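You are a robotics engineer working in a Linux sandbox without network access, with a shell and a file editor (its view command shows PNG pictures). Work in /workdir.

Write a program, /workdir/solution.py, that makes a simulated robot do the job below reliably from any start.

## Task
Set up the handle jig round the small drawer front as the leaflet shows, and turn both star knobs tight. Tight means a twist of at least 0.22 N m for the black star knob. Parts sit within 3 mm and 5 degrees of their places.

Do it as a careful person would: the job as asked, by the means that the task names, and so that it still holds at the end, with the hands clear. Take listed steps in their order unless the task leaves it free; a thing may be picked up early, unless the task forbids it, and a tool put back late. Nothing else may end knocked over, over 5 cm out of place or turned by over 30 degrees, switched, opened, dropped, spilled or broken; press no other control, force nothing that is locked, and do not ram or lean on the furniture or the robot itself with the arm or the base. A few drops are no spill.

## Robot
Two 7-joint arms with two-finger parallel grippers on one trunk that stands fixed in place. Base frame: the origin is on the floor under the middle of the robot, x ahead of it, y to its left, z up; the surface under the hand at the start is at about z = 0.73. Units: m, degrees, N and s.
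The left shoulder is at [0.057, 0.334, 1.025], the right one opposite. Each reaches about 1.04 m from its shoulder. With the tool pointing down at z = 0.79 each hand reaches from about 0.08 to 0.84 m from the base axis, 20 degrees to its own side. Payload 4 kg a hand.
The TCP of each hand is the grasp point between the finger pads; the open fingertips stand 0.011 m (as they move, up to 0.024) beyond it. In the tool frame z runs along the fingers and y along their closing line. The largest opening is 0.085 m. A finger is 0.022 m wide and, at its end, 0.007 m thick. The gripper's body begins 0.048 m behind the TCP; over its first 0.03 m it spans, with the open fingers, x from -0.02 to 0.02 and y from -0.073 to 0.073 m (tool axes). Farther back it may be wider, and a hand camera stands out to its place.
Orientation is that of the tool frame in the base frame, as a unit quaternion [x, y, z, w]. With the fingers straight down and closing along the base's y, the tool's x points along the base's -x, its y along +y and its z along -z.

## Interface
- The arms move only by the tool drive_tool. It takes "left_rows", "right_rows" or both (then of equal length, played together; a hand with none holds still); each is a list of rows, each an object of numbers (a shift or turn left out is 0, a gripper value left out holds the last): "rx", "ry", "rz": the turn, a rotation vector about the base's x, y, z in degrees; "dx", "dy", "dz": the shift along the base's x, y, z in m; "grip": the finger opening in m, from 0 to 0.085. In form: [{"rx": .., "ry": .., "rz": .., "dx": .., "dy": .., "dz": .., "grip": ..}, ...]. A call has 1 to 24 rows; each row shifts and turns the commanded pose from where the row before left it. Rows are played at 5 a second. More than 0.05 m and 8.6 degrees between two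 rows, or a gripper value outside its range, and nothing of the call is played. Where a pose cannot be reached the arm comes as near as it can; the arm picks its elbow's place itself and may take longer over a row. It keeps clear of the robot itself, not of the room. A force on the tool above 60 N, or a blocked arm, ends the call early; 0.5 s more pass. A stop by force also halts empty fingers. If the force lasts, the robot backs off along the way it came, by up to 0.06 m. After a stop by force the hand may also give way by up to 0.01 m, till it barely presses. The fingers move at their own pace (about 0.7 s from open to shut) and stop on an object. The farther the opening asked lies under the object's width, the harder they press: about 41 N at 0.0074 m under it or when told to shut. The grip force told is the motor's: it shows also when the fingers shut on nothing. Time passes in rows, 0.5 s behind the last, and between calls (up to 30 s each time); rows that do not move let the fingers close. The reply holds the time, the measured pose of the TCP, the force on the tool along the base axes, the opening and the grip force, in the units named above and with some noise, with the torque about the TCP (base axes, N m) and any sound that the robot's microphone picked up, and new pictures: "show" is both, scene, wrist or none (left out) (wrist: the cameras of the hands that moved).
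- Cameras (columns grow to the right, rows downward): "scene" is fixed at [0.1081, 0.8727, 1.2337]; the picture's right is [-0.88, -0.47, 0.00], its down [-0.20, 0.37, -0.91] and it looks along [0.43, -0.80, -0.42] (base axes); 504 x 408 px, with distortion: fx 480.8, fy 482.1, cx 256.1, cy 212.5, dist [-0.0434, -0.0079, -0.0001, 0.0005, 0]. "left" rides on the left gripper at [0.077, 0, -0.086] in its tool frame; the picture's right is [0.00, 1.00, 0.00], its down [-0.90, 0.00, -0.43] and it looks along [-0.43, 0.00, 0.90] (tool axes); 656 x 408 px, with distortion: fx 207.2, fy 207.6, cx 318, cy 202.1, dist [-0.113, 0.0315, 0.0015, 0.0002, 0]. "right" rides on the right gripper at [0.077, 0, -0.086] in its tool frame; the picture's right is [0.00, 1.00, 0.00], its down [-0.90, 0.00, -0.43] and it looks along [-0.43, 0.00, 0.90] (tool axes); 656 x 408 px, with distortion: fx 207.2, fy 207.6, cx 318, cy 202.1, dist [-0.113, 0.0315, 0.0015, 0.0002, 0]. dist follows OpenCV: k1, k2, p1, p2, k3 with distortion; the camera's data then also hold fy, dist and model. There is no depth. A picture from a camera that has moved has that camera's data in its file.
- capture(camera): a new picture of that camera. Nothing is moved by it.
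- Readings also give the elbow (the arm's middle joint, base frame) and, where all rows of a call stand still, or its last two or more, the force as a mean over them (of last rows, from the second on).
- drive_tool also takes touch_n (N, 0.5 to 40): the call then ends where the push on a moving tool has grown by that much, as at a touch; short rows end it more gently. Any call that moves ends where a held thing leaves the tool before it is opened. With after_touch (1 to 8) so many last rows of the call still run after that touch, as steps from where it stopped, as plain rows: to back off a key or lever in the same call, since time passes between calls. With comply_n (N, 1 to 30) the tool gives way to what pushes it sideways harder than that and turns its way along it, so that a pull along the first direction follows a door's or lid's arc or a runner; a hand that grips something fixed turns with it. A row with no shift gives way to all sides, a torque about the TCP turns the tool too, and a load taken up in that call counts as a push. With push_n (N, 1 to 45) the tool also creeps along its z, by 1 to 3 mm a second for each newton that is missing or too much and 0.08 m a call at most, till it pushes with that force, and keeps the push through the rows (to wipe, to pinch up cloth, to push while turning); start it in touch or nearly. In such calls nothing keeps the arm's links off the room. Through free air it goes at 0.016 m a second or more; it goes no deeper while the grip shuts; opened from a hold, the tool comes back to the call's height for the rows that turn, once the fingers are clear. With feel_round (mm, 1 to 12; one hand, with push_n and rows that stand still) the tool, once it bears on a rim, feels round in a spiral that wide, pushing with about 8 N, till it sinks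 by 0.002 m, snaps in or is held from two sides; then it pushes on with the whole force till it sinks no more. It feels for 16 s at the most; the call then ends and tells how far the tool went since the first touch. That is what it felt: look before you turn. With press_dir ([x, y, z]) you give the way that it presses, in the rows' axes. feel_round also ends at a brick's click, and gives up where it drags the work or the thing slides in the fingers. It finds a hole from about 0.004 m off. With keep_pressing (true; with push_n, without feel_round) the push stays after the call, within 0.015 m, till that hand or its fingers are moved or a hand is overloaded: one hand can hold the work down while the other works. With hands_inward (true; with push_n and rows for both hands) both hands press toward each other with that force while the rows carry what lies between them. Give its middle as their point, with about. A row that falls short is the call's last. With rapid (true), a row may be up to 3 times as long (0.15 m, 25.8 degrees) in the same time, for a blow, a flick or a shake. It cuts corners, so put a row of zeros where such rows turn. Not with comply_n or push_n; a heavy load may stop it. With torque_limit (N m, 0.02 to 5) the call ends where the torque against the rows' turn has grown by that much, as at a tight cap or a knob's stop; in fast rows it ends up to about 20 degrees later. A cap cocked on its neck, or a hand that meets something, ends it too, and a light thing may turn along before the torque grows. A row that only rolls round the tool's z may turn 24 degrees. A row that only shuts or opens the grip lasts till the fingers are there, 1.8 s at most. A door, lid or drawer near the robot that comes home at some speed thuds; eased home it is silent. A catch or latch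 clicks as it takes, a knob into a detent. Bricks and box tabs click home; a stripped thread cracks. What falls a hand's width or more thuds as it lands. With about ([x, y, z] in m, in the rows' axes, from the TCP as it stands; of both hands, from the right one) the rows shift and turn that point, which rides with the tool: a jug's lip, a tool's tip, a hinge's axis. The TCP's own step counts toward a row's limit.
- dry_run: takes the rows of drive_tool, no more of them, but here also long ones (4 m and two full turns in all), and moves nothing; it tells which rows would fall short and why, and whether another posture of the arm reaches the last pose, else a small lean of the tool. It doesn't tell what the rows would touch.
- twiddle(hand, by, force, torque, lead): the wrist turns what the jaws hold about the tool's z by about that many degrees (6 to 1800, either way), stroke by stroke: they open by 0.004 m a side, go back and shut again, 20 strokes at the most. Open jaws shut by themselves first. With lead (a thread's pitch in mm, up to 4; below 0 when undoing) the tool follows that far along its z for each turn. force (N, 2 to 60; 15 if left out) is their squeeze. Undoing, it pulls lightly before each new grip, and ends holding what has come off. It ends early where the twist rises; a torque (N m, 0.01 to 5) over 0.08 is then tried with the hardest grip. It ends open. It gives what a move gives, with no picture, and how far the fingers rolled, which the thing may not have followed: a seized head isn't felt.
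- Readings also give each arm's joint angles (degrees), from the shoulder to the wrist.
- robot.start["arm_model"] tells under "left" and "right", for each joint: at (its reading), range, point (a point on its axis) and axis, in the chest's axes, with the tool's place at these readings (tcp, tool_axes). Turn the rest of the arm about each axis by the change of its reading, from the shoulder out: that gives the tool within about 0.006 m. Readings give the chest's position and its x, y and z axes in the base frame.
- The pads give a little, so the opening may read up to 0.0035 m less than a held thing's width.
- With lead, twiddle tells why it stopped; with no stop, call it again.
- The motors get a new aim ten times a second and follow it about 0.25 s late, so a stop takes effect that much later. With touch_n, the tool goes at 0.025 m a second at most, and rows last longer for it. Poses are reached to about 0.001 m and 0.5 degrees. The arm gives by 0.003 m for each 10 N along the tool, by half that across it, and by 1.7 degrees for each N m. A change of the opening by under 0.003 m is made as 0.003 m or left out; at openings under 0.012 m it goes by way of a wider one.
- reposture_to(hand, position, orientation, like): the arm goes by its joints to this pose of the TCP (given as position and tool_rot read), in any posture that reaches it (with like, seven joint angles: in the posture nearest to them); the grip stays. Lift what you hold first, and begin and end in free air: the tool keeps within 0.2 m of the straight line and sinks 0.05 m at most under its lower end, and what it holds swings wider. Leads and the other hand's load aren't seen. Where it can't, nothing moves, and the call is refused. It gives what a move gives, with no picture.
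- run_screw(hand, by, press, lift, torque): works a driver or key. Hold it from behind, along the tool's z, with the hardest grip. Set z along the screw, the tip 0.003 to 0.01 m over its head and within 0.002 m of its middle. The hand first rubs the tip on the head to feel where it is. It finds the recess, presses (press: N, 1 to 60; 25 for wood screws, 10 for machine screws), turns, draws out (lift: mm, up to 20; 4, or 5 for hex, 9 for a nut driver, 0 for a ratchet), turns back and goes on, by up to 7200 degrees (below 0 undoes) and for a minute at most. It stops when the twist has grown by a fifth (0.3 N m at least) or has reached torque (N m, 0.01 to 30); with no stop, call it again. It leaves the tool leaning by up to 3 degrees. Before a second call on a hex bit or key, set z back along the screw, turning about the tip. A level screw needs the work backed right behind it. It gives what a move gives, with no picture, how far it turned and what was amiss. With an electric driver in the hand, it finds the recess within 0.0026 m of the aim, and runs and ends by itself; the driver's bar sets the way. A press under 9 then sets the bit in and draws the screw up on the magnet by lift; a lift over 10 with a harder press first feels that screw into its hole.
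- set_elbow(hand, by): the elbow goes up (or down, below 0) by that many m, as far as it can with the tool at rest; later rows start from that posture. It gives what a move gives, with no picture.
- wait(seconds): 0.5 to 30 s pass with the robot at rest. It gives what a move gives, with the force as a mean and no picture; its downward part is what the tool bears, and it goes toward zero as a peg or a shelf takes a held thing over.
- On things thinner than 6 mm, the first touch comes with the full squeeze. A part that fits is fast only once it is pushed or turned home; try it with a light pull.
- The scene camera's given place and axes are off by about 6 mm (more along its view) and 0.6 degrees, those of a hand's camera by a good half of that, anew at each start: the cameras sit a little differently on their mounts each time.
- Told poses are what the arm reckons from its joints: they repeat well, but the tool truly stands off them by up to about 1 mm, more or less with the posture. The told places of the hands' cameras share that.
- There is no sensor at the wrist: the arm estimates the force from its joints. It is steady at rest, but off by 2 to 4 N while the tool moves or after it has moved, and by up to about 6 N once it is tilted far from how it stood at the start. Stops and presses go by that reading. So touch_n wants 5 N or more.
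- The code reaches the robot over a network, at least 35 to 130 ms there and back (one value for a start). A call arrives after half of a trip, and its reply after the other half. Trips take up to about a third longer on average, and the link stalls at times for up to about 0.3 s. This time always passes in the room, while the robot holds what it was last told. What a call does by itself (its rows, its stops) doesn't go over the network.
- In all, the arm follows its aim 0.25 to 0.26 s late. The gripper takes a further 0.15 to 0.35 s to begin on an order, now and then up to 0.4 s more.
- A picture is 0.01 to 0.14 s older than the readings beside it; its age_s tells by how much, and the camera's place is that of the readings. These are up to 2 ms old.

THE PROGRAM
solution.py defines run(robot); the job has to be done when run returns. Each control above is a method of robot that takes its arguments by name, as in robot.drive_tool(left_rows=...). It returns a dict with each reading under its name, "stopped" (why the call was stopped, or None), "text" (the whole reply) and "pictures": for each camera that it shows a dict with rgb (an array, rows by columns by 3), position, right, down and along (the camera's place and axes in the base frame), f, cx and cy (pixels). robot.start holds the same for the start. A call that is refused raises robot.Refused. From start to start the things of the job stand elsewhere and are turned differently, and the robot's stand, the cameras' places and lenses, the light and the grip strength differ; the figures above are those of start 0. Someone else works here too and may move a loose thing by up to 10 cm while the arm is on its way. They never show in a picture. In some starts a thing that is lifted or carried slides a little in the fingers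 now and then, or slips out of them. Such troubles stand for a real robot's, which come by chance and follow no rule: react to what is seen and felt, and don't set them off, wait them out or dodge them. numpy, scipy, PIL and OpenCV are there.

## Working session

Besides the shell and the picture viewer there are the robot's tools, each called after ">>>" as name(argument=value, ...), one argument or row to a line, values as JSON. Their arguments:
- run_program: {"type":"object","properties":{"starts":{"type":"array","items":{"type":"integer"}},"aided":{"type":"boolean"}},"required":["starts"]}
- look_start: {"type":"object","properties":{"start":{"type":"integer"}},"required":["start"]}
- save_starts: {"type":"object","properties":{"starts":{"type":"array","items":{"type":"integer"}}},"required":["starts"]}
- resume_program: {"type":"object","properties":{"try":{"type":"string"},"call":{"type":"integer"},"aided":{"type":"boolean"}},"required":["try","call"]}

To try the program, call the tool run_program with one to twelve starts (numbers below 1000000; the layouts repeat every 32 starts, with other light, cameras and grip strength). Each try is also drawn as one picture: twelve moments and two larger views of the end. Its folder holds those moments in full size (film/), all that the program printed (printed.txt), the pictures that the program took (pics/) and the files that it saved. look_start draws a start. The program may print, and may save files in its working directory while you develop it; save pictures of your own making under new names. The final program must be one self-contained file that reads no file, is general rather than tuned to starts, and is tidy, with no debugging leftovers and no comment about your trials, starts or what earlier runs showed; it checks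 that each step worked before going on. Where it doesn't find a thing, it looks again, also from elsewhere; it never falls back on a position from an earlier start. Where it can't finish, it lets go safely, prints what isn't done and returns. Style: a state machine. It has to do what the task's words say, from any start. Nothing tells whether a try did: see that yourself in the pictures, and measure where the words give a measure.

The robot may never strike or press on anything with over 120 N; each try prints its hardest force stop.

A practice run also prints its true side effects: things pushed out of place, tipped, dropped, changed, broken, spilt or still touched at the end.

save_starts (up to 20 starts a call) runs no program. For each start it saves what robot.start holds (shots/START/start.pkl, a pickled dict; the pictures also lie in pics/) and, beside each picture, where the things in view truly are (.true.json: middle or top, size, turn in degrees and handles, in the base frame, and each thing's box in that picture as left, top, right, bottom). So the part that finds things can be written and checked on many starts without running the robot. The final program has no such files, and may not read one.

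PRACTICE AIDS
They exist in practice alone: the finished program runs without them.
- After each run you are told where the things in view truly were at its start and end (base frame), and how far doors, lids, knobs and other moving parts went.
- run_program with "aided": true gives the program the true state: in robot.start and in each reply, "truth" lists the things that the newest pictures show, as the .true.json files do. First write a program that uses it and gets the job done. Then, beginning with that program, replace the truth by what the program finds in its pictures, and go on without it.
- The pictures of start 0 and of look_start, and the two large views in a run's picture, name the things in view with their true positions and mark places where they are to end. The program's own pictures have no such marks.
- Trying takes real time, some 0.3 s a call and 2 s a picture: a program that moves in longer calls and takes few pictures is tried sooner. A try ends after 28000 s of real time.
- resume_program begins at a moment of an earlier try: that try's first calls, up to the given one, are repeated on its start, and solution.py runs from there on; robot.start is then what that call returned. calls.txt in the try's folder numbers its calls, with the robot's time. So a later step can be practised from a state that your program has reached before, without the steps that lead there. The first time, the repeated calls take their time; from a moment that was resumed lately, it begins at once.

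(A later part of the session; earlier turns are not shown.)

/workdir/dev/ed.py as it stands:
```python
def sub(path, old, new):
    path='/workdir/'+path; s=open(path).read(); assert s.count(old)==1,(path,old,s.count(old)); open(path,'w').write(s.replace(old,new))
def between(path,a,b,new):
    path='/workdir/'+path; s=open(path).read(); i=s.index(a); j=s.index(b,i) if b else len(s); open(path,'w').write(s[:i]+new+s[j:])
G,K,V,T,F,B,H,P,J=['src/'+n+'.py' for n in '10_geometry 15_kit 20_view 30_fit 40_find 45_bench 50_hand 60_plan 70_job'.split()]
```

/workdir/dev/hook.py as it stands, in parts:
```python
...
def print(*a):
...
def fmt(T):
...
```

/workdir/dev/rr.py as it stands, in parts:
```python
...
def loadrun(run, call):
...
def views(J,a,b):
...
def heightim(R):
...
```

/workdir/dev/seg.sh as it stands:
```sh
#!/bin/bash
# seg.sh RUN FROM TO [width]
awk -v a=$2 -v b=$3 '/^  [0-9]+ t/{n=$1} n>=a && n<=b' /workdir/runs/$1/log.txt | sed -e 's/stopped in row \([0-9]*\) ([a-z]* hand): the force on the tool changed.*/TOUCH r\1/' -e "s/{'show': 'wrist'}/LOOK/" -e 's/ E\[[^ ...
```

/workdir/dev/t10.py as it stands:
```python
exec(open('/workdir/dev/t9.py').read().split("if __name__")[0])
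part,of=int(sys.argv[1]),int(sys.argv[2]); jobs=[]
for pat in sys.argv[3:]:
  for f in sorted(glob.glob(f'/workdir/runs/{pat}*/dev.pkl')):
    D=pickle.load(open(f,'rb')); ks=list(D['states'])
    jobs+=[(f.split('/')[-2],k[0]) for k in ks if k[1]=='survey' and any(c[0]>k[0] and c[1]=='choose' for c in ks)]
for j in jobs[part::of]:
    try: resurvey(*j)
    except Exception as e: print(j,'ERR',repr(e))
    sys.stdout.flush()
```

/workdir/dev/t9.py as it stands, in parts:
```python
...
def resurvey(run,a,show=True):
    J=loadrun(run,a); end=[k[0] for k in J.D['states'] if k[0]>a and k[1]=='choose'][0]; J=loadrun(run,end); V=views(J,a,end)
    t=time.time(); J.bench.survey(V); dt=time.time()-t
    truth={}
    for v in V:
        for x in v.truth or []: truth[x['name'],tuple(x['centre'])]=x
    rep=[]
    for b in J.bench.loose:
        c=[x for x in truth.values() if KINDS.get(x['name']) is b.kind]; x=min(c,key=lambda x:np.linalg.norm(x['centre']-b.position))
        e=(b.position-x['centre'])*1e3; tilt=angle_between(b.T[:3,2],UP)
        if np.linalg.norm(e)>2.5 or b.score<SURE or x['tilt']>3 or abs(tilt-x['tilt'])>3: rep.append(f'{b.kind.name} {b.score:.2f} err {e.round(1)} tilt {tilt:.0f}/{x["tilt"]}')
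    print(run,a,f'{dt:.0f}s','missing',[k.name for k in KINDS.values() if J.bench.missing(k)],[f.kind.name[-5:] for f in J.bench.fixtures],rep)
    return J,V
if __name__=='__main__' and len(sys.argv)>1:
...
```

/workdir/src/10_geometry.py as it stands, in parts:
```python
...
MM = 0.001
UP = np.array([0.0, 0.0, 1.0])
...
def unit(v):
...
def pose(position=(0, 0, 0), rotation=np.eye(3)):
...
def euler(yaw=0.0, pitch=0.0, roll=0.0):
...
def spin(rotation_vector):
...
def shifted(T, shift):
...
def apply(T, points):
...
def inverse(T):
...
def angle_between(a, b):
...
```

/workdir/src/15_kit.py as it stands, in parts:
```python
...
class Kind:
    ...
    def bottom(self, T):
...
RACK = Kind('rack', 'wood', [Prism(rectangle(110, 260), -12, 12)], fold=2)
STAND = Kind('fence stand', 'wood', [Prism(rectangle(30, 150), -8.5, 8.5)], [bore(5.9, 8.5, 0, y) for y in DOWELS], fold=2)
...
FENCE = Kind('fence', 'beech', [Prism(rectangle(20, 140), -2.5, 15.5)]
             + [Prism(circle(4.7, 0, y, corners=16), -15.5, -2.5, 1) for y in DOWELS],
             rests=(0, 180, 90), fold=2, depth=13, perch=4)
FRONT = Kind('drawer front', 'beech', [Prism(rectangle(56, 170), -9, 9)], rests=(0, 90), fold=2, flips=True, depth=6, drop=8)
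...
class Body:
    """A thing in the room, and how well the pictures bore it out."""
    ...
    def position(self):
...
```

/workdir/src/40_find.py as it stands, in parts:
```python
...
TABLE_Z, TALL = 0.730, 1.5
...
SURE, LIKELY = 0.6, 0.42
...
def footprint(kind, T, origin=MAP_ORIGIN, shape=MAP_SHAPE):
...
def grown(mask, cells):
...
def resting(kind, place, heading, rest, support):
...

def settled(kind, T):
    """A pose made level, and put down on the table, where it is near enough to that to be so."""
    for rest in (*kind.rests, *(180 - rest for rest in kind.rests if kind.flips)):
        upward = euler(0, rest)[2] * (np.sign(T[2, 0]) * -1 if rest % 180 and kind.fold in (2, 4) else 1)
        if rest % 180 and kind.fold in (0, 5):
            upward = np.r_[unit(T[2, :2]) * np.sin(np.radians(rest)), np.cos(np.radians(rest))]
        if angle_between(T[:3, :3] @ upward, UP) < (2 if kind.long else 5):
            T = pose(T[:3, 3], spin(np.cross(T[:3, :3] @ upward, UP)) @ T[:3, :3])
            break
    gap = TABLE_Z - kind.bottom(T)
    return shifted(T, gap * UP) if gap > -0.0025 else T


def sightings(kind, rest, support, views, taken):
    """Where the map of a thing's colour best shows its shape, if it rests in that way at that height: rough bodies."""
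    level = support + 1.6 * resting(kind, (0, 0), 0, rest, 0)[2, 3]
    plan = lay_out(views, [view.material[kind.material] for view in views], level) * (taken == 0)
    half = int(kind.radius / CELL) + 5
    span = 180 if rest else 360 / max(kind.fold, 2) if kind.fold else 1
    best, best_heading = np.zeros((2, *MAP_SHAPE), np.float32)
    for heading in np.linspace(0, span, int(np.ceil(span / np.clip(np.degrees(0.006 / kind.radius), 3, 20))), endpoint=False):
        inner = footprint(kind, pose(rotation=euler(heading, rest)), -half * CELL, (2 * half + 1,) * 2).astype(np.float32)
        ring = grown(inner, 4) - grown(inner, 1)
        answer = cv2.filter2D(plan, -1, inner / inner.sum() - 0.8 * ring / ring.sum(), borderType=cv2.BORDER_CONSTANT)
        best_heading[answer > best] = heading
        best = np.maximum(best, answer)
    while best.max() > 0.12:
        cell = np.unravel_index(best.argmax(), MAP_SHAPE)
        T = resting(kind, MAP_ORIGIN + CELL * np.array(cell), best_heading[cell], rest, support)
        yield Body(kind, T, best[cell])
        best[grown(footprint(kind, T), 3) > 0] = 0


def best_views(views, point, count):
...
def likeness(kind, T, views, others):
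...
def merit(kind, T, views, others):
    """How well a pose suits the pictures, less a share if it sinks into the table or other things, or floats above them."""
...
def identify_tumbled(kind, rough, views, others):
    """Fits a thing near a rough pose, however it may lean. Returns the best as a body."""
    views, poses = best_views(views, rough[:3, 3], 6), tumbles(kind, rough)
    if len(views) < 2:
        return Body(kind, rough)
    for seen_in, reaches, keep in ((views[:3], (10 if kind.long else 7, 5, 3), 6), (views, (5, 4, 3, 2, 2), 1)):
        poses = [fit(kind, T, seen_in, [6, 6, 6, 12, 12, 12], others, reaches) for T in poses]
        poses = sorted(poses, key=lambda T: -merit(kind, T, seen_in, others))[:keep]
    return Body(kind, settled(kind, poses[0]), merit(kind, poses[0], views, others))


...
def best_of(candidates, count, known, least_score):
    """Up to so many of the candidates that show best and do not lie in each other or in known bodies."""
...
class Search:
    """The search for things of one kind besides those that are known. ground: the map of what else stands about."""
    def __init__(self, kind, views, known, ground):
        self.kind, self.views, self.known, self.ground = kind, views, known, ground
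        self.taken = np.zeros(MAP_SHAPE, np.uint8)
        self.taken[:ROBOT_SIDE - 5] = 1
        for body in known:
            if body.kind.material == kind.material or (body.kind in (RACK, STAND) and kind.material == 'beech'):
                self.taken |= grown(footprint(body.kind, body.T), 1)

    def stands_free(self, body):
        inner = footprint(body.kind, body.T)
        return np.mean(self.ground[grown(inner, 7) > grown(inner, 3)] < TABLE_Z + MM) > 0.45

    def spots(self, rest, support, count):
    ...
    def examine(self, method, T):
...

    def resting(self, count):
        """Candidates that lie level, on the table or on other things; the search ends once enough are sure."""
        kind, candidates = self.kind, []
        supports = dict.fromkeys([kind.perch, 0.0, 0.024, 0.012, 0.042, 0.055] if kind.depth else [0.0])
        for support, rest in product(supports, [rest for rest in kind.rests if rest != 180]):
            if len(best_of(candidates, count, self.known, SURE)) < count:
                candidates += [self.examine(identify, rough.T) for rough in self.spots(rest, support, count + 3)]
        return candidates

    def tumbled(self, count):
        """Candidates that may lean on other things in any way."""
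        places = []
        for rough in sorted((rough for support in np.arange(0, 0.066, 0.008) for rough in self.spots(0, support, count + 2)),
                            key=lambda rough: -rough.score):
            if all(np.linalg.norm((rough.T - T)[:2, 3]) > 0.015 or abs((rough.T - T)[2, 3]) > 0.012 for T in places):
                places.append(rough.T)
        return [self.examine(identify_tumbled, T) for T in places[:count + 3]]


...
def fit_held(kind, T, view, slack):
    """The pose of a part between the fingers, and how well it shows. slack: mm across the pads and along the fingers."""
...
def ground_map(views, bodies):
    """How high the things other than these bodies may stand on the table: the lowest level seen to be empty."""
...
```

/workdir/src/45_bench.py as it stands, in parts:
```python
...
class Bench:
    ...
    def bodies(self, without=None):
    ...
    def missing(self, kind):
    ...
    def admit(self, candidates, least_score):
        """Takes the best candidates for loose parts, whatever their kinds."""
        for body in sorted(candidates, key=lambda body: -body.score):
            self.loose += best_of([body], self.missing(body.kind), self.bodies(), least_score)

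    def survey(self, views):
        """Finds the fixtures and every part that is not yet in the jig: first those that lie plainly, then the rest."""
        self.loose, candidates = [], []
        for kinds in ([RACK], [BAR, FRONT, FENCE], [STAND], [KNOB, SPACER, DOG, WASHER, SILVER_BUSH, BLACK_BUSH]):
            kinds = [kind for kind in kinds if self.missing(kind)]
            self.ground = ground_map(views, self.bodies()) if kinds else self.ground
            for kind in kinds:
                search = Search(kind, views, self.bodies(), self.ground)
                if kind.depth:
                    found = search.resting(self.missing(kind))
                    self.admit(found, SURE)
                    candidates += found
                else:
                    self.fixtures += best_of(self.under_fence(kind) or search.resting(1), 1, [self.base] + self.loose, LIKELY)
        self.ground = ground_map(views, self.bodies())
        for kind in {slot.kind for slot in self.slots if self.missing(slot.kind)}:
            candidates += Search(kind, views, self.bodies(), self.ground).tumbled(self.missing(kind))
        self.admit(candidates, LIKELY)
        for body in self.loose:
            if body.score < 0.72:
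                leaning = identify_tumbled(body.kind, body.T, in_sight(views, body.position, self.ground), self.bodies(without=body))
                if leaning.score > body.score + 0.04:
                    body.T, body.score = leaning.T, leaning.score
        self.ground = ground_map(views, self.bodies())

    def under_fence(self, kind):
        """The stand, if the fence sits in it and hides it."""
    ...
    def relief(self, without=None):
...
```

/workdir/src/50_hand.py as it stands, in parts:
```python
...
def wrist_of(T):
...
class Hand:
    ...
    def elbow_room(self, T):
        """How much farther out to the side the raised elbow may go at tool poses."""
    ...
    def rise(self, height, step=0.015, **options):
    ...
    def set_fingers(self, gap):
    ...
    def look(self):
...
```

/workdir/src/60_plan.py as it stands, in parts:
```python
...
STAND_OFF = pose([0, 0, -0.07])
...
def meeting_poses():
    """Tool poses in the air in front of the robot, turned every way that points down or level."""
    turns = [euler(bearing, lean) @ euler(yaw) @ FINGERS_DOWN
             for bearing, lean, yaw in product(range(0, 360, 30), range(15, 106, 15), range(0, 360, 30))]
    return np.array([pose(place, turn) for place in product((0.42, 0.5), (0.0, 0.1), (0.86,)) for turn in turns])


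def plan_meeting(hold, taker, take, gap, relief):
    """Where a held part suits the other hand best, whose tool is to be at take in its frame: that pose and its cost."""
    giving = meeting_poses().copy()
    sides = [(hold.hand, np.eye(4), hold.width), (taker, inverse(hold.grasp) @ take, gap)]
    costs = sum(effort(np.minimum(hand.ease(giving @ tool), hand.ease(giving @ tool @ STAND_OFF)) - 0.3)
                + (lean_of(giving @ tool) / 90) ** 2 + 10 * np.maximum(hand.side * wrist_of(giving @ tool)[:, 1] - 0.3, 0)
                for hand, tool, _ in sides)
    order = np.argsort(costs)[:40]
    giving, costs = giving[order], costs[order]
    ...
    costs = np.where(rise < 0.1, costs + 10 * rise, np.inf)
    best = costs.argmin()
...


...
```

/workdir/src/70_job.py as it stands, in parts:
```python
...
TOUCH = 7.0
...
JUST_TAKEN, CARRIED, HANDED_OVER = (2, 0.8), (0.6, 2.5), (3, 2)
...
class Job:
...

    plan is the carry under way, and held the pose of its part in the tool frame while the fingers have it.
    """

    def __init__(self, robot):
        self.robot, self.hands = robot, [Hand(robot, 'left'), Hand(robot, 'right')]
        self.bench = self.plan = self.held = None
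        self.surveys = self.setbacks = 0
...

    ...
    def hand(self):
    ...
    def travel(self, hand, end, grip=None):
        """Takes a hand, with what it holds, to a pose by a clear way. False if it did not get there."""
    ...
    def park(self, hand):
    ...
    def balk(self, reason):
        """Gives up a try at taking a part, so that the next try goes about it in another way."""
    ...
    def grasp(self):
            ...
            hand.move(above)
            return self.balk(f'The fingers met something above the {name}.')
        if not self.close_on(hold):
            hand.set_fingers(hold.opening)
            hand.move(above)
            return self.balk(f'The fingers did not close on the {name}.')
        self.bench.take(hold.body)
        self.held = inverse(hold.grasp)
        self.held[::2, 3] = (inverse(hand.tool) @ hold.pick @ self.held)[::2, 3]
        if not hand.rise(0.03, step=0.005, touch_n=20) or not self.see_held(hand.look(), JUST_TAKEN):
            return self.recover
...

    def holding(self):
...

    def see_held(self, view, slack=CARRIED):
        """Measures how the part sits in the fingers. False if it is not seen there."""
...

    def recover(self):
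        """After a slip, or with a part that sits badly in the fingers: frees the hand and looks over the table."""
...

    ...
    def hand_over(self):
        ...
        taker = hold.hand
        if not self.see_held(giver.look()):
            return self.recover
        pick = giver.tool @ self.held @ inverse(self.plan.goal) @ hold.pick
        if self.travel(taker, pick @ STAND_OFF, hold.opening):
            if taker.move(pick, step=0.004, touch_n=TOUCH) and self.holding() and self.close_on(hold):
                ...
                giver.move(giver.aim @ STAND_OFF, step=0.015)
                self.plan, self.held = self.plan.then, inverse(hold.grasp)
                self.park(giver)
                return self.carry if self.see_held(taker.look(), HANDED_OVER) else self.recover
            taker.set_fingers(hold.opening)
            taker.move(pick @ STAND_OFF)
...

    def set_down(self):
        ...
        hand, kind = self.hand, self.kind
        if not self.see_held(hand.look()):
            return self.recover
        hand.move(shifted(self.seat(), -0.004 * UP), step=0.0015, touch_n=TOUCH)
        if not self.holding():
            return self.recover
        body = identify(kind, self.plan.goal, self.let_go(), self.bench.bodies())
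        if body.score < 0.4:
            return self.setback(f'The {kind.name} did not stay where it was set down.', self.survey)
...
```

```bash
cat /tmp/bash_jobs.1000/26c3df8d5f1b/stdout
```

```text
('018_start19', 1065) ERR ValueError('min() iterable argument is empty')
('018_start19', 954) ERR ValueError('min() iterable argument is empty')
017_start3 2 12s ok []
017_start3 329 8s ok []
017_start3 96 11s ok []
017_start5 2 56s ok ['drawer front 0.76 err [-2.6  1.1  0. ] tilt 0/0', 'fence 0.84 err [-3.3  3.  -0.5] tilt 0/0', 'star knob 0.76 err [-2.4  1.4  0.5] tilt 0/0', 'star knob 0.73 err [-2.5  2.3  0.5] tilt 0/0', 'spacer block 0.77
017_start5 284 23s ok ['star knob 0.77 err [-2.2  2.4  0.5] tilt 0/0', 'star knob 0.75 err [-2.5  1.7  0.5] tilt 0/0', 'silver bush 0.84 err [-1.2  1.4  0.5] tilt 180/180', 'guide bar 0.56 err [-0.7  1.3  0.1] tilt 0/0']
017_start5 372 45s ok ['star knob 0.78 err [-2.4  2.6  0.5] tilt 0/0', 'star knob 0.66 err [-2.4  1.5  0.5] tilt 0/0', 'silver bush 0.83 err [-1.   1.2  0.5] tilt 180/180', 'black bush 0.57 err [-0.7  0.7  0.5] tilt 0/0', 'guide b
017_start5 459 25s ok ['star knob 0.74 err [-2.3  1.5  0.5] tilt 0/0', 'star knob 0.73 err [-2.7  2.4  0.5] tilt 0/0', 'silver bush 0.81 err [-1.   1.4  0.5] tilt 180/180', 'guide bar 0.58 err [-0.7  1.3 -0.4] tilt 0/0']
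017_start5 546 25s ok ['star knob 0.77 err [-2.3  2.1  0.5] tilt 0/0', 'silver bush 0.82 err [-0.9  1.1  0.5] tilt 180/180', 'guide bar 0.58 err [-0.7  1.4 -0.4] tilt 0/0']
017_start6 128 16s ok ['black bush 0.67 err [ 0.1 -0.1  0.2] tilt 90/90']
017_start6 2 18s ok ['black bush 0.64 err [ 0.3 -0.5  0.2] tilt 90/90']
017_start6 320 12s ok ['black bush 0.70 err [ 0.2 -0.7  0.2] tilt 90/90']
017_start6 504 4s ok []
017_start7 2 40s ok ['fence 0.57 err [215.5 146.7   0.1] tilt 35/0']
017_start7 219 9s ok []
017_start7 377 5s ok []
017_start7 478 11s ok []
017_start8 2 13s ok ['brass dog 0.65 err [-0.4 -0.1 -0.2] tilt 0/6']
017_start8 206 9s ok []
017_start9 2 14s ok []
017_start9 223 8s ok []
017_start9 314 9s ok []
018_start10 1006 34s ok ['star knob 0.54 err [ 1.6 -1.5  2.2] tilt 175/180']
018_start10 102 39s ok ['brass dog 0.54 err [ 0.3 -0.7 -0.2] tilt 0/0']
018_start10 2 13s ok []
018_start10 285 10s ok []
018_start10 406 8s ok []
018_start10 546 9s ok []
018_start10 724 4s ok []
018_start10 901 3s ok []
018_start13 103 16s missing [] ['rack'] []
018_start13 2 16s missing [] ['rack'] ['fence 0.67 err [0.8 1.6 2. ] tilt 0/0']
018_start13 283 16s ok ['fence 0.76 err [ 1.7  1.2 -0.1] tilt 91/90']
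018_start13 477 8s ok []
018_start13 631 4s ok []
018_start13 771 4s ok ['washer 0.86 err [1.1 0.8 0. ] tilt 0/180']
018_start13 895 39s ok ['star knob 0.48 err [1.6 1.1 0.5] tilt 180/180']
018_start15 107 36s missing [] ['rack'] ['brass dog 0.62 err [-0.7 -0.1 -0.2] tilt 83/90', 'black bush 0.58 err [-0.3 -0.2  0.5] tilt 0/0']
018_start15 1085 4s ok []
018_start15 1183 4s ok []
018_start15 2 32s missing [] ['rack'] ['black bush 0.58 err [ 1.8 -1.2  1.9] tilt 16/0']
018_start15 331 11s ok ['spacer block 0.75 err [-0.8 -0.8  0. ] tilt 90/90']
018_start15 489 25s ok ['black bush 0.58 err [ 1.4 -1.   1.7] tilt 14/0']
018_start15 612 21s ok ['black bush 0.57 err [-0.3 -0.2  0.5] tilt 0/0']
018_start15 751 5s ok []
018_start15 871 4s ok []
018_start15 987 4s ok []
018_start16 110 13s ok []
018_start16 2 16s ok []
018_start16 217 16s ok ['brass dog 0.77 err [1.3 0.8 0.4] tilt 5/0']
018_start16 360 13s ok []
018_start17 104 14s ok ['silver bush 0.75 err [-0.8  0.9  0.5] tilt 180/180']
018_start17 2 16s ok ['silver bush 0.77 err [-0.5  0.3  0.5] tilt 180/180']
018_start17 217 32s ok ['silver bush 0.79 err [-1.2  0.7  0.5] tilt 180/180', 'black bush 0.60 err [-0.6  1.4  0.5] tilt 0/0']
018_start17 370 13s ok ['fence 0.69 err [0.2 1.7 0.5] tilt 180/180', 'silver bush 0.77 err [-0.8  0.9  0.5] tilt 180/180']
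018_start17 470 14s ok ['fence 0.70 err [0.5 1.5 0.5] tilt 180/180', 'silver bush 0.75 err [-0.9  0.9  0.5] tilt 180/180']
018_start17 568 30s ok ['fence 0.69 err [0.2 1.4 0.5] tilt 180/180', 'silver bush 0.76 err [-0.7  0.6  0.5] tilt 180/180']
018_start17 666 12s ok ['fence 0.68 err [0.2 1.4 0.5] tilt 180/180', 'silver bush 0.75 err [-0.9  0.6  0.5] tilt 180/180']
018_start17 764 13s ok ['fence 0.70 err [-0.4  1.4  0.5] tilt 180/180', 'silver bush 0.75 err [-1.   0.8  0.5] tilt 180/180']
018_start17 863 31s ok ['fence 0.70 err [-0.1  1.1  0.5] tilt 180/180', 'silver bush 0.77 err [-0.6  0.8  0.5] tilt 180/180', 'black bush 0.59 err [-0.8  1.2  0.5] tilt 0/0']
018_start19 120 17s missing [] ['rack'] ['silver bush 0.82 err [-0.8  0.9  0.5] tilt 180/180']
018_start19 1207 4s ok []
018_start19 1328 3s ok []
018_start19 1468 6s ok ['star knob 0.80 err [-0.5  0.5 -0.1] tilt 35/35']
018_start19 2 15s missing [] ['rack'] ['fence 0.67 err [-0.7  1.1  2.4] tilt 0/0', 'silver bush 0.82 err [-0.6  0.5  0.5] tilt 180/180']
018_start19 282 30s missing [] ['rack'] ['silver bush 0.82 err [-0.2 -0.1  0.5] tilt 180/180', 'black bush 0.59 err [-0.6  0.1  0.5] tilt 0/0']
018_start19 418 9s ok ['silver bush 0.82 err [-0.6  0.6  0.5] tilt 180/180']
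018_start19 580 23s ok ['silver bush 0.82 err [-0.9  0.9  0.5] tilt 180/180', 'black bush 0.53 err [-0.1  0.2 -0.2] tilt 0/0']
018_start19 701 5s ok ['silver bush 0.82 err [-0.3 -0.   0.5] tilt 180/180']
018_start19 846 4s ok ['silver bush 0.80 err [-0.8  0.9  0.5] tilt 180/180']
```

```bash
cd /workdir && cat > /tmp/e.py <<'E'
exec(open('/workdir/dev/ed.py').read())
between(F,"    def resting(self, count):","    def tumbled(self",'''    def resting(self, count):
        """Candidates that lie level, on the table or on other things; the search ends once enough are sure."""
        kind, candidates = self.kind, []
        levels = [{kind.perch, 0}] + [{height * MM} for height in (24, 12, 42, 55) if kind.depth]
        for supports, rest in product(levels, [rest for rest in kind.rests if rest != 180]):
            if len(best_of(candidates, count, self.known, SURE)) < count:
                candidates += [self.examine(identify, rough.T) for support in supports for rough in self.spots(rest, support, count + 3)]
        return candidates

''')
sub(F,"    return Body(kind, settled(kind, poses[0]), merit(kind, poses[0], views, others))","""    leans = levelled(kind, poses[0]) is poses[0]
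    return Body(kind, settled(kind, poses[0]), merit(kind, poses[0], views, others) - 0.06 * leans)""")
between(F,"def settled(kind, T):","def sightings(",'''def levelled(kind, T):
    """A pose turned into one in which the thing lies still by itself, if it is near enough to one."""
    for rest in (*kind.rests, *(180 - rest for rest in kind.rests if kind.flips)):
        upward = euler(0, rest)[2] * (np.sign(T[2, 0]) * -1 if rest % 180 and kind.fold in (2, 4) else 1)
        if rest % 180 and kind.fold in (0, 5):
            upward = np.r_[unit(T[2, :2]) * np.sin(np.radians(rest)), np.cos(np.radians(rest))]
        if angle_between(T[:3, :3] @ upward, UP) < (2 if kind.long else 5):
            return pose(T[:3, 3], spin(np.cross(T[:3, :3] @ upward, UP)) @ T[:3, :3])
    return T


def settled(kind, T):
    """A pose made level, and put down on the table, where it is near enough to that to be so."""
    T = levelled(kind, T)
    gap = TABLE_Z - kind.bottom(T)
    return shifted(T, gap * UP) if gap > -0.0025 else T


''')
E
python /tmp/e.py; cat > /tmp/a.py <<'E'
exec(open('/workdir/dev/t9.py').read())
_id=identify
def identify(kind,rough,views,others):
    b=_id(kind,rough,views,others)
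    if kind is FENCE: print('  id',fmt(rough),'->',fmt(b.T),round(b.score,2),round(likeness(kind,b.T,best_views(views,b.position,6),others),2),len(views))
    return b
J,V=resurvey('017_start7',2)
print([x for x in {(x['name'],tuple(x['centre'])):x for v in V for x in v.truth or []}.values() if 'fence' in x['name']])
cv2.imwrite('v/o.png',heightim(J.bench.relief().maps[0][::2,::2])[::-1,::-1,::-1])
E
python /tmp/a.py
```

```text
  id [680.  378.  749.5] [94.7  0.   0. ] -> [682.  378.4 751.1] [90. -0.  0.] 0.36 0.39 35
  id [580.  376.  749.5] [90.  0.  0.] -> [580.  379.1 751.2] [90.2  0.   0. ] 0.43 0.42 39
  id [698.  494.  749.5] [0. 0. 0.] -> [698.9 492.2 748.7] [-13.7  -0.   -0. ] 0.25 0.26 28
  id [758.  384.  749.5] [99.5  0.   0. ] -> [758.3 379.5 749.8] [90.2 -0.   0. ] 0.25 0.25 37
  id [680.  380.  745.5] [94.7  0.   0. ] -> [684.8 383.3 745.5] [89.8 -0.  -0. ] 0.37 0.37 34
  id [698.  498.  745.5] [0. 0. 0.] -> [698.5 483.  745.5] [167.8   0.  180. ] 0.25 0.24 28
  id [758.  382.  745.5] [94.7  0.   0. ] -> [758.  379.6 749.4] [90.3 -0.   0. ] 0.25 0.25 37
  id [690.  420.  745.5] [170.5   0.    0. ] -> [689.1 417.8 745.5] [  -7.1    0.  -180. ] 0.16 0.15 31
  id [680. 372. 744.] [90. 90.  0.] -> [680.6 373.1 745.6] [91.2 87.8  1.1] 0.3 0.3 39
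  id [580. 372. 744.] [90. 90.  0.] -> [578.5 375.5 742.6] [ 74.8  90.  164.6] 0.17 0.16 39
  id [694. 424. 744.] [170.5  90.    0. ] -> [692.9 421.1 745.3] [-79.6  87.9 109.9] 0.17 0.17 36
  id [692. 504. 744.] [ 0. 90.  0.] -> [693.7 514.7 740. ] [ 1. 90.  0.] 0.22 0.21 30
  id [680. 372. 740.] [90. 90.  0.] -> [683.2 374.1 740.8] [ 77.   87.5 -13.1] 0.22 0.26 39
  id [580. 372. 740.] [90. 90.  0.] -> [582.4 374.1 741.3] [ 68.6  87.4 -21.4] 0.27 0.28 39
  id [692. 490. 740.] [ 0. 90.  0.] -> [693.3 485.9 740. ] [90.4 90.  85.5] 0.2 0.21 30
  id [772. 366. 740.] [66.3 90.   0. ] -> [772.2 368.3 740. ] [ 119.7   90.  -124.1] 0.15 0.13 39
  id [702.  378.  769.5] [90.  0.  0.] -> [702.  378.3 763.4] [-89.9   0.  180. ] 0.05 0.35 35
  id [ 802.  -162.   769.5] [0. 0. 0.] -> [ 804.8 -161.9  767.7] [177.9  -0.  180. ] 0.0 0.3 39
  id [806.  -84.  769.5] [175.3   0.    0. ] -> [806.  -84.  769.5] [175.3   0.    0. ] 0.0 0.2 39
  id [578.  156.  769.5] [90.  0.  0.] -> [576.9 159.2 768.5] [-90.1   0.  180. ] 0.04 0.04 39
  id [ 798. -162.  764.] [ 0. 90.  0.] -> [ 798. -162.  764.] [ 0. 90.  0.] 0.0 0.24 39
  id [680. 370. 764.] [94.7 90.   0. ] -> [680.3 371.6 757.5] [90.1 90.   0.1] 0.04 0.34 39
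  id [582. 370. 764.] [94.7 90.   0. ] -> [581.4 371.1 761.4] [-124.2   90.   145.8] 0.02 0.32 39
  id [582. 360. 764.] [90. 90.  0.] -> [582. 360. 764.] [90. 90.  0.] 0.0 0.17 39
  id [ 808.  -162.   757.5] [0. 0. 0.] -> [ 814.6 -163.4  749.6] [ 1. -0. -0.] 0.35 0.35 38
  id [580.  376.  757.5] [94.7  0.   0. ] -> [580.1 378.7 752.8] [90. -0.  0.] 0.42 0.42 39
  id [796.  618.  757.5] [0. 0. 0.] -> [799.5 618.  757.4] [ 173.6    0.3 -177.5] 0.17 0.27 16
  id [760.  380.  757.5] [90.  0.  0.] -> [758.1 379.2 750.6] [90.1 -0.  -0. ] 0.25 0.25 37
  id [680. 372. 752.] [94.7 90.   0. ] -> [680.2 371.5 757. ] [87.7 90.  -2.3] 0.04 0.33 39
  id [580. 370. 752.] [90. 90.  0.] -> [576.5 374.1 750.4] [ 19.4  90.  109.5] 0.06 0.16 39
  id [738. 366. 752.] [85.3 90.   0. ] -> [738. 366. 752.] [85.3 90.   0. ] 0.0 0.16 39
  id [714. 420. 752.] [18.9 90.   0. ] -> [714. 420. 752.] [18.9 90.   0. ] 0.0 0.19 30
  id [702.  376.  787.5] [90.  0.  0.] -> [702.  376.  787.5] [90.  0.  0.] 0.0 0.06 35
  id [810.   -4.  787.5] [165.8   0.    0. ] -> [810.   -4.  787.5] [165.8   0.    0. ] 0.0 0.16 39
  id [624.  374.  787.5] [90.  0.  0.] -> [624.  374.  787.5] [90.  0.  0.] 0.0 0.19 38
  id [ 488.  -292.   787.5] [4.7 0.  0. ] -> [ 488.  -292.   787.5] [4.7 0.  0. ] 0.0 0.09 39
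  id [702. 370. 782.] [90. 90.  0.] -> [702. 370. 782.] [90. 90.  0.] 0.0 0.14 39
  id [586. 370. 782.] [90. 90.  0.] -> [586. 370. 782.] [90. 90.  0.] 0.0 0.15 39
  id [ 790. -158.  782.] [ 0. 90.  0.] -> [ 790. -158.  782.] [ 0. 90.  0.] 0.0 0.15 39
  id [586. 150. 782.] [90. 90.  0.] -> [586. 150. 782.] [90. 90.  0.] 0.0 0.11 39
  id [700.  372.  800.5] [90.  0.  0.] -> [700.  372.  800.5] [90.  0.  0.] 0.0 0.21 39
  id [ 486.  -290.   800.5] [4.7 0.  0. ] -> [ 486.  -290.   800.5] [4.7 0.  0. ] 0.0 0.09 39
  id [802.   -2.  800.5] [165.8   0.    0. ] -> [802.   -2.  800.5] [165.8   0.    0. ] 0.0 0.13 39
  id [622.  372.  800.5] [90.  0.  0.] -> [622.  372.  800.5] [90.  0.  0.] 0.0 0.24 39
  id [702. 368. 795.] [90. 90.  0.] -> [702. 368. 795.] [90. 90.  0.] 0.0 0.16 39
  id [810. -20. 795.] [165.8  90.    0. ] -> [810. -20. 795.] [165.8  90.    0. ] 0.0 0.17 39
  id [ 480. -290.  795.] [ 4.7 90.   0. ] -> [ 480. -290.  795.] [ 4.7 90.   0. ] 0.0 0.1 39
  id [622. 366. 795.] [90. 90.  0.] -> [622. 366. 795.] [90. 90.  0.] 0.0 0.15 39
017_start7 2 38s missing [] ['rack', 'stand'] ['fence 0.51 err [215.5 146.7   0.1] tilt 35/0']
[{'name': 'dowelled fence', 'centre': [0.603, -0.31, 0.749], 'size': [0.14, 0.02, 0.031], 'yaw': -90.0, 'tilt': 0, 'foot_top_z': [0.734, 0.765]}]/workdir/src/40_find.py:188: UserWarning: Gimbal lock detected. Setting third angle to zero since it is not possible to uniquely determine all angles.
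  return method(self.kind, T, in_sight(self.views, T[:3, 3], self.ground), self.known)
```

```bash
cd /workdir && cat > /tmp/a.py <<'E'
exec(open('/workdir/dev/t9.py').read())
run='017_start7'; J=loadrun(run,2); end=[k[0] for k in J.D['states'] if k[1]=='choose'][0]; J=loadrun(run,end); V=views(J,2,end); b=J.bench
print([(x.kind.name,fmt(x.T)) for x in b.loose+b.fixtures if x.kind in (FENCE,STAND,FRONT)])
b.loose=[]; b.fixtures=[x for x in b.fixtures if x.kind is RACK]
g=ground_map(V,b.bodies()); S=Search(FENCE,V,b.bodies(),g)
for r in islice(sightings(FENCE,0,TABLE_Z,V,S.taken),8):
    inner=footprint(FENCE,r.T); print(fmt(r.T),r.score,np.mean(g[grown(inner,7)>grown(inner,3)]<TABLE_Z+MM),np.mean(g[grown(inner,7)>grown(inner,3)]<TABLE_Z+0.013))
cv2.imwrite('v/o.png',cv2.resize(heightim(g)[::-1,::-1,::-1],None,fx=2,fy=2,interpolation=0))
E
python /tmp/a.py
```

```text
[('drawer front', '[ 528.1 -287.3  739. ] [ 3.  0. -0.]'), ('fence', '[ 602.3 -309.3  749.7] [ 0. -0. -0.]'), ('fence stand', '[ 602.3 -309.3  738.7] [ 0. -0. -0.]')]
[ 602.  -310.   745.5] [0. 0. 0.] 0.728261 0.7164948453608248 0.8157216494845361
[ 814.  -160.   745.5] [175.3   0.    0. ] 0.53503555 0.42248062015503873 0.42248062015503873
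[ 538.  -270.   745.5] [175.3   0.    0. ] 0.4746813 0.3449612403100775 0.3488372093023256
[840.   -2.  745.5] [161.1   0.    0. ] 0.46937913 0.09625 0.09625
[ 868.  -170.   745.5] [175.3   0.    0. ] 0.45187855 0.060723514211886306 0.060723514211886306
[680.  380.  745.5] [94.7  0.   0. ] 0.44514272 0.46564885496183206 0.5127226463104325
[ 512.  -300.   745.5] [4.7 0.  0. ] 0.4340355 0.48195876288659795 0.5167525773195877
[580.  378.  745.5] [90.  0.  0.] 0.42734548 0.44329896907216493 0.44329896907216493
```

View /workdir/v/o.png

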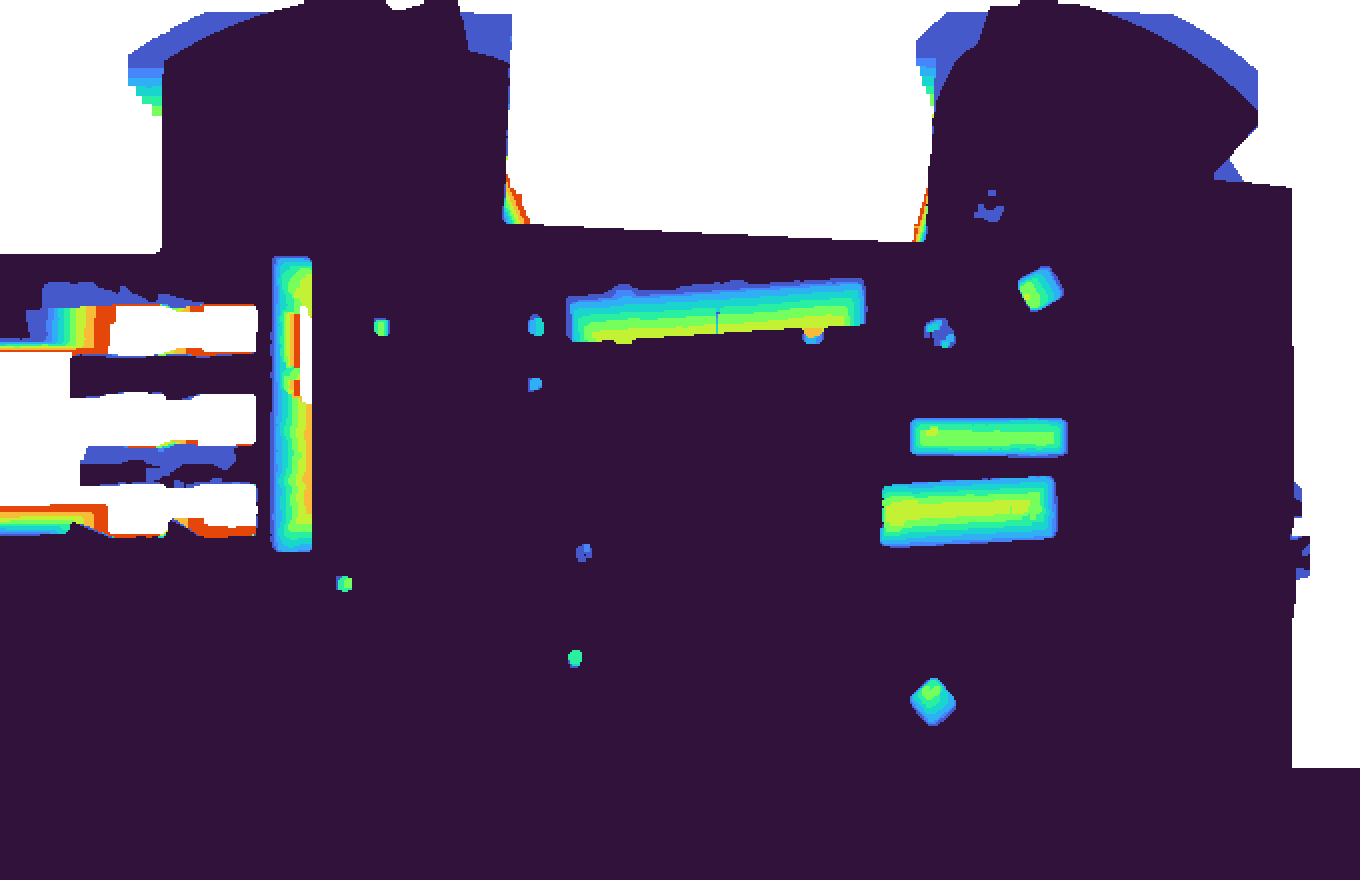

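```bash
cd /workdir && cat > /tmp/e.py <<'E'
exec(open('/workdir/dev/ed.py').read())
sub(F,"(body.kind in (RACK, STAND) and kind.material == 'beech')","(body.kind is RACK and kind.material == 'beech')")
sub(F,"""        return np.mean(self.ground[grown(inner, 7) > grown(inner, 3)] < TABLE_Z + MM) > 0.45
""","""        around = self.ground[grown(inner, 7) > grown(inner, 3)]
        return np.mean(around < TABLE_Z + MM) > 0.45 and np.mean(self.ground[inner > 0] == TALL) < 0.4
""")
sub(F,"""        return [self.examine(identify_tumbled, T) for T in places[:count + 3]]""","""        found = [self.examine(identify_tumbled, T) for T in places[:count + 3]]
        return [body for body in found if body.score > LIKELY and self.stands_free(body)]""")
sub(B,"self.loose += best_of([body], self.missing(body.kind), self.bodies(), least_score)",
"least = max(least_score, 0.5) if body.kind.material == 'beech' else least_score\n            self.loose += best_of([body], self.missing(body.kind), self.bodies(), least)")
sub('dev/t9.py',"    J=loadrun(run,a); end=","    J=loadrun(run,a); fx=J.bench.fixtures if J.bench else []; end=")
sub('dev/t9.py',"    t=time.time(); J.bench.survey(V)","    J.bench.fixtures=fx; t=time.time(); J.bench.survey(V)")
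sub('dev/t9.py',"is b.kind]; x=min(","is b.kind] or [dict(centre=np.zeros(3),tilt=0)]; x=min(")
sub('dev/t9.py',"np.linalg.norm(e)>2.5 or b.score<SURE or x['tilt']>3 or abs(tilt-x['tilt'])>3","np.linalg.norm(e)>4.5 or abs(e[2])>1.2 or b.score<0.55 or abs(tilt-x['tilt'])>3")
sub('dev/t9.py',"    return J,V","    if a==2 and FENCE in [b.kind for b in J.bench.loose]:\n        b=J.bench; f=[x for x in b.loose if x.kind is FENCE][0]\n        if f.position[2]>0.748: resurvey2(J,V)\n    return J,V\ndef resurvey2(J,V):\n    J.bench.survey(V); print('   again:',[(round(x.score,2),fmt(x.T)) for x in J.bench.loose if x.kind is FENCE])")
between(J,"        if not self.see_held(giver.look()):\n            return self.recover\n        pick = giver","        if self.travel(taker","""        if not self.holding():
            return self.recover
        pick = giver.tool @ self.held @ inverse(self.plan.goal) @ hold.pick
""")
sub(J,"""                return self.carry if self.see_held(taker.look(), HANDED_OVER) else self.recover
""","""                self.slack = HANDED_OVER
                return self.carry
""")
between(J,"    def see_held(self","    def recover(",'''    def see_held(self, view):
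        """Measures how the part sits in the fingers. False if it is not seen there."""
        T, score = fit_held(self.kind, view.tool @ self.held, view, self.slack)
        if score < 0.3 or not self.holding():
            return False
        self.held, self.slack = inverse(view.tool) @ T, CARRIED
        return True

''')
sub(J,"        self.held = inverse(hold.grasp)\n        self.held[::2, 3]","        self.held, self.slack = inverse(hold.grasp), JUST_TAKEN\n        self.held[::2, 3]")
sub(J,"self.see_held(hand.look(), JUST_TAKEN)","self.see_held(hand.look())")
sub(J,"self.plan, self.held = self.plan.then, inverse(hold.grasp)\n                self.park(giver)\n                self.slack = HANDED_OVER\n","self.plan, self.held, self.slack = self.plan.then, inverse(hold.grasp), HANDED_OVER\n                self.park(giver)\n")
sub(J,"self.bench = self.plan = self.held = None","self.bench = self.plan = self.held = self.slack = None")
sub(J,"    plan is the carry under way, and held the pose of its part in the tool frame while the fingers have it.\n","    plan is the carry under way; held is the pose of its part in the tool frame while the fingers have it,\n    and slack how far that may be off.\n")
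sub(J,"""            return self.balk(f'The fingers met something above the {name}.')
""","""            return self.balk(f'The fingers met something above the {name}.')
        if apply(hold.body.T, self.kind.corners)[:, 2].max() < TABLE_Z + 0.007:
            # So flat a part is only caught by fingertips that stand on the table.
            hand.set_fingers(hold.width + 0.007)
            hand.rise(-0.006, step=0.0007, touch_n=TOUCH)
""")
sub(P,"product((0.42, 0.5), (0.0, 0.1), (0.86,))","product((0.42, 0.5), (0.0, 0.09, 0.18), (0.86,))")
sub(P," + 10 * np.maximum(hand.side * wrist_of(giving @ tool)[:, 1] - 0.3, 0)\n"," + 20 * np.maximum(0.13 - hand.elbow_room(giving @ tool @ STAND_OFF), 0)\n")
E
python /tmp/e.py; grep -n "apart" src/*.py; cat > /tmp/r.sh <<'E'
#!/bin/bash
cd /workdir
(OMP_NUM_THREADS=1 python dev/t10.py 0 2 "$@" > /tmp/s0.txt 2>&1 &) ; OMP_NUM_THREADS=1 python dev/t10.py 1 2 "$@" > /tmp/s1.txt 2>&1; while pgrep -f t10.py >/dev/null; do sleep 2; done; cat /tmp/s0.txt /tmp/s1.txt | sed "s/missing \[\] \['rack', 'stand'\]/ok/" | grep -v "ok \[\]$" | cut -c1-230
E
chmod +x /tmp/r.sh; cp /tmp/r.sh dev/resurvey.sh; ./build.sh dev 018_start15 979
```

```text
src/50_hand.py:62:        apart = np.minimum(*(np.linalg.norm(point[..., :2] - self.home[:2, 3] * [1, -1], axis=-1)
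src/50_hand.py:65:                       (roll - 18) / 20, (342 - roll) / 20, (apart - 0.22) / 0.05, (self.elbow_room(T) - 0.04) / 0.03], axis=0)
src/70_job.py:200:        """Shuts a hand's fingers. False if they do not then stand as far apart as the part is wide."""
  1885  11988 109582 solution.py
```

```bash
cd /workdir && sed -i 's/(0.0, 0.09, 0.18)/(0.0, 0.07, 0.14)/' src/60_plan.py && ./build.sh dev 018_start15 979 && (nohup dev/resurvey.sh 017 018 > /tmp/resurvey.txt 2>&1 &)
```

```text
  1885  11988 109582 solution.py
```

>>> resume_program(
  try="018_start15",
  call=979,
  aided=true,
)

```text
start 15: the program ran to its end; ended at 2283 s after 95 calls; force stops 0; side effects: none; picture: runs/019_start15/film.png
truly, at the start (base frame, m): brass dog middle [0.481, 0.112, 0.747], turned 48.0 degrees; brass dog middle [0.45, -0.043, 0.747], turned 2.0 degrees; brass dog middle [0.464, 0.276, 0.747], turned -16.0 degrees; brass dog middle [0.633, 0.313, 0.747], turned 92.0 degrees; silver drill bush middle [0.505, 0.013, 0.741], turned 69.0 degrees; silver drill bush middle [0.458, 0.233, 0.741], turned 146.0 degrees; black drill bush middle [0.8, 0.228, 0.741], turned -5.0 degrees; small drawer front middle [0.437, -0.316, 0.739], turned 30.0 degrees; dowelled fence middle [0.603, -0.31, 0.749], turned -90.0 degrees; red guide bar middle [0.725, -0.04, 0.746], turned -90.0 degrees; spacer block middle [0.443, -0.168, 0.739], turned 93.0 degrees; thick washer middle [0.735, 0.255, 0.766], turned -90.0 degrees; spacer block middle [0.719, -0.287, 0.739], turned -155.0 degrees; thick washer middle [0.735, 0.195, 0.766], turned -90.0 degrees; black star knob middle [0.707, -0.222, 0.74], turned 91.0 degrees; black star knob middle [0.707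, -0.361, 0.74], turned 90.0 degrees
truly, at the end (base frame, m): brass dog middle [0.629, -0.095, 0.753], turned -35.0 degrees; brass dog middle [0.629, 0.015, 0.753], turned 60.0 degrees; silver drill bush middle [0.591, -0.105, 0.785], turned 68.0 degrees; silver drill bush middle [0.591, 0.024, 0.785], turned 112.0 degrees; black drill bush middle [0.591, -0.041, 0.785], turned -53.0 degrees; small drawer front middle [0.591, -0.04, 0.763], turned 90.0 degrees; dowelled fence middle [0.551, -0.04, 0.756], turned -90.0 degrees; red guide bar middle [0.591, -0.041, 0.779], turned -90.0 degrees; spacer block middle [0.59, -0.166, 0.763], turned -91.0 degrees; spacer block middle [0.59, 0.084, 0.763], turned -90.0 degrees; thick washer middle [0.59, -0.166, 0.786], turned -41.0 degrees; black star knob middle [0.59, -0.165, 0.799], turned 79.0 degrees; black star knob middle [0.59, 0.085, 0.799], turned 82.0 degrees; brass knob middle [0.51, 0.385, 0.753], turned 90.0 degrees; dark drawer middle [0.53, 0.453, 0.774], turned -90.0 degrees; brass knob middle [0.56, 0.385, 0.753], turned 90.0 degrees
[1074] The jig is set up and both knobs are tight.
1074 calls, 21 pics, 216s
```

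```bash
cd /workdir && dev/seg.sh 019_start15 983 990 160; grep -n "^== choose" runs/018_start19/log.txt | sed -n 10,30p; cat /tmp/resurvey.txt
```

```text
 983 t1776 l 1 [705.4 153.8 800.7] [-7.6 -0.3 92. ] F[ 0.8 -0.8 -1.1] g40.7 
 984 t1779 l 12 {'touch_n': 7.0} [704.9 154. 756. ] [-7.6 -0.1 92. ] F[ 1.3 -1.8 0.2] g40.7 
 985 t1780 l 2 [705. 153.9 756.1] [-7.6 -0.3 92. ] F[ 1.4 -1.8 0.1] g30.8 
 986 t1783 l 9 {'touch_n': 7.0} [705.2 154.1 753.7] [-7.5 -0.3 92. ] F[-1.5 -1.9 6.1] g30.8 
 987 t1785 l 2 [706.1 153.4 754.2] [-7.5 -0.3 92. ] F[-0.9 -1.7 6. ] g24.0 
 988 t1786 l 7 {'touch_n': 20} [705.5 153.6 780.6] [-7.5 -0.3 92. ] F[ 0.3 -1.1 -1.6] g24.0 
 989 t1787 l 1 LOOK [705.4 153.6 780.2] [-7.4 -0.2 92. ] F[ 0.2 -1.1 -1.6] g24.0 
 > fit_held washer 0.70 moved [-0.1 0.1 -0.4] [-0. -0. -0.] at [705.1 157.9 757.6] [-88. 0.1 -0. ]
== carry @989 10s
 > plan_route 3 z832
 990 t1791 l 14 [ 591.1 -168.9 831.6] [ -6.1 -4.1 123.2] F[-1.2 -1.3 -0.9] g24.0 
== align @990 12s
736:== choose @508 420s
772:== choose @526 434s
810:== choose @546 448s
848:== choose @565 461s
983:== choose @671 556s
1018:== choose @688 574s
1147:== choose @790 641s
1182:== choose @807 655s
1343:== choose @937 752s
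1481:== choose @1046 843s
1619:== choose @1155 942s
1797:== choose @1297 1063s
1832:== choose @1314 1078s
1961:== choose @1418 1153s
1997:== choose @1436 1170s
2032:== choose @1453 1185s
2157:== choose @1557 1255s
017_start7 2 19s missing [] ['rack'] []
   again: [(np.float64(0.67), '[ 602.3 -309.3  749.8] [ 0. -0. -0.]')]
017_start8 2 17s ok ['brass dog 0.64 err [-0.4 -0.1 -0.2] tilt 0/6']
018_start10 102 44s ok ['brass dog 0.54 err [ 0.3 -0.7 -0.2] tilt 0/0']
018_start10 1006 37s ok ['star knob 0.54 err [ 1.6 -1.4  0.5] tilt 180/180']
018_start13 103 20s missing [] ['rack'] ['fence 0.69 err [0.6 1.1 1.5] tilt 0/0']
018_start13 771 4s ok ['washer 0.86 err [1.1 0.8 0. ] tilt 0/180']
018_start15 2 38s missing [] ['rack'] ['fence 0.68 err [-0.4 -0.4  1.2] tilt 0/0']
   again: [(np.float64(0.68), '[ 602.6 -310.4  750.2] [ 0.  0. -0.]')]
018_start16 217 18s ok ['brass dog 0.71 err [1.3 0.8 0.4] tilt 5/0']
018_start19 120 19s missing [] ['rack'] ['fence 0.69 err [-0.9  0.7  1.7] tilt 0/0']
018_start19 954 5s ok ['star knob 0.83 err [ 749.5 -171.4  740.5] tilt 0/0', 'star knob 0.78 err [ 758.8 -287.5  740.5] tilt 0/0', 'washer 0.77 err [734.2 355.4 766.7] tilt 0/0', 'washer 0.77 err [734.3 295.5 766.5] tilt 0/0', 'si
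018_start13 2 22s missing [] ['rack'] ['fence 0.67 err [0.8 1.5 1.9] tilt 0/0']
   again: [(np.float64(0.67), '[ 603.8 -208.5  750.9] [0.1 0.  0. ]')]
018_start13 895 43s ok ['star knob 0.48 err [1.6 1.1 0.5] tilt 180/180']
018_start15 107 41s missing [] ['rack'] ['fence 0.72 err [-0.4 -0.7  1.3] tilt 0/0', 'brass dog 0.62 err [-0.7 -0.1 -0.2] tilt 83/90']
018_start19 2 18s missing [] ['rack'] ['fence 0.67 err [-0.7  1.1  2.4] tilt 0/0']
   again: [(np.float64(0.67), '[ 602.3 -208.9  751.4] [-0. -0.  0.]')]
018_start19 282 33s missing [] ['rack'] []
018_start19 580 24s ok ['black bush 0.53 err [-0.1  0.2 -0.2] tilt 0/0']
018_start19 1065 5s ok ['star knob 0.83 err [ 758.7 -287.2  740.5] tilt 0/0', 'star knob 0.83 err [ 749.5 -171.7  740.5] tilt 0/0', 'washer 0.77 err [734.4 355.5 766.3] tilt 0/0', 'washer 0.74 err [734.5 295.5 766.4] tilt 0/0', 's
```

```bash
cd /workdir && grep -m3 "stand" runs/018_start15/log.txt runs/018_start13/log.txt; cat > /tmp/e.py <<'E'
exec(open('/workdir/dev/ed.py').read())
between(F,"def settled(kind, T):","def sightings(",'''def settled(kind, T):
    """A pose made level, and put down on the table or its perch, where it is near enough to that to be so."""
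    T = levelled(kind, T)
    height = kind.bottom(T) - TABLE_Z
    support = min((0, kind.perch * (T[2, 2] > 0.999)), key=lambda support: abs(height - support))
    return shifted(T, (support - height) * UP) if height < 0 or abs(height - support) < 0.0028 else T


''')
sub(B,"self.fixtures += best_of(self.under_fence(kind) or search.resting(1), 1, [self.base] + self.loose, LIKELY)","self.fixtures += self.under_fence(kind) or best_of(search.resting(1), 1, [self.base] + self.loose, LIKELY)")
E
python /tmp/e.py; python dev/t9.py "[('017_start7',2),('018_start13',2),('018_start19',2),('018_start19',282),('018_start15',107)]"; ./build.sh dev 018_start19 790
```

```text
runs/018_start15/log.txt:     fence stand 0.70 [ 602.6 -309.8  739.4] [-0.2  3.   0.1]
runs/018_start15/log.txt:     fence stand 0.70 [ 602.6 -309.8  739.4] [-0.2  3.   0.1]
runs/018_start15/log.txt:     fence stand 0.70 [ 602.6 -309.8  739.4] [-0.2  3.   0.1]
runs/018_start13/log.txt:     fence stand 0.70 [ 603.1 -208.8  738.5] [-0.1  0.   0. ]
runs/018_start13/log.txt:     fence stand 0.70 [ 603.7 -208.8  738.8] [ 0.8  0.  -0. ]
runs/018_start13/log.txt:     fence stand 0.70 [ 603.7 -208.8  738.8] [ 0.8  0.  -0. ]
017_start7 2 21s missing [] ['rack', 'stand'] []
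   again: [(np.float64(0.68), '[ 602.3 -309.3  749.5] [ 0. -0. -0.]')]
018_start13 2 19s missing [] ['rack', 'stand'] []
   again: [(np.float64(0.67), '[ 603.8 -208.5  749.5] [0.1 0.  0. ]')]
018_start19 2 16s missing [] ['rack', 'stand'] []
   again: [(np.float64(0.67), '[ 602.3 -208.9  749.5] [-0. -0.  0.]')]
018_start19 282 31s missing [] ['rack', 'stand'] []
018_start15 107 37s missing [] ['rack', 'stand'] ['brass dog 0.62 err [-0.7 -0.1 -0.2] tilt 83/90']
  1886  12013 110567 solution.py
```

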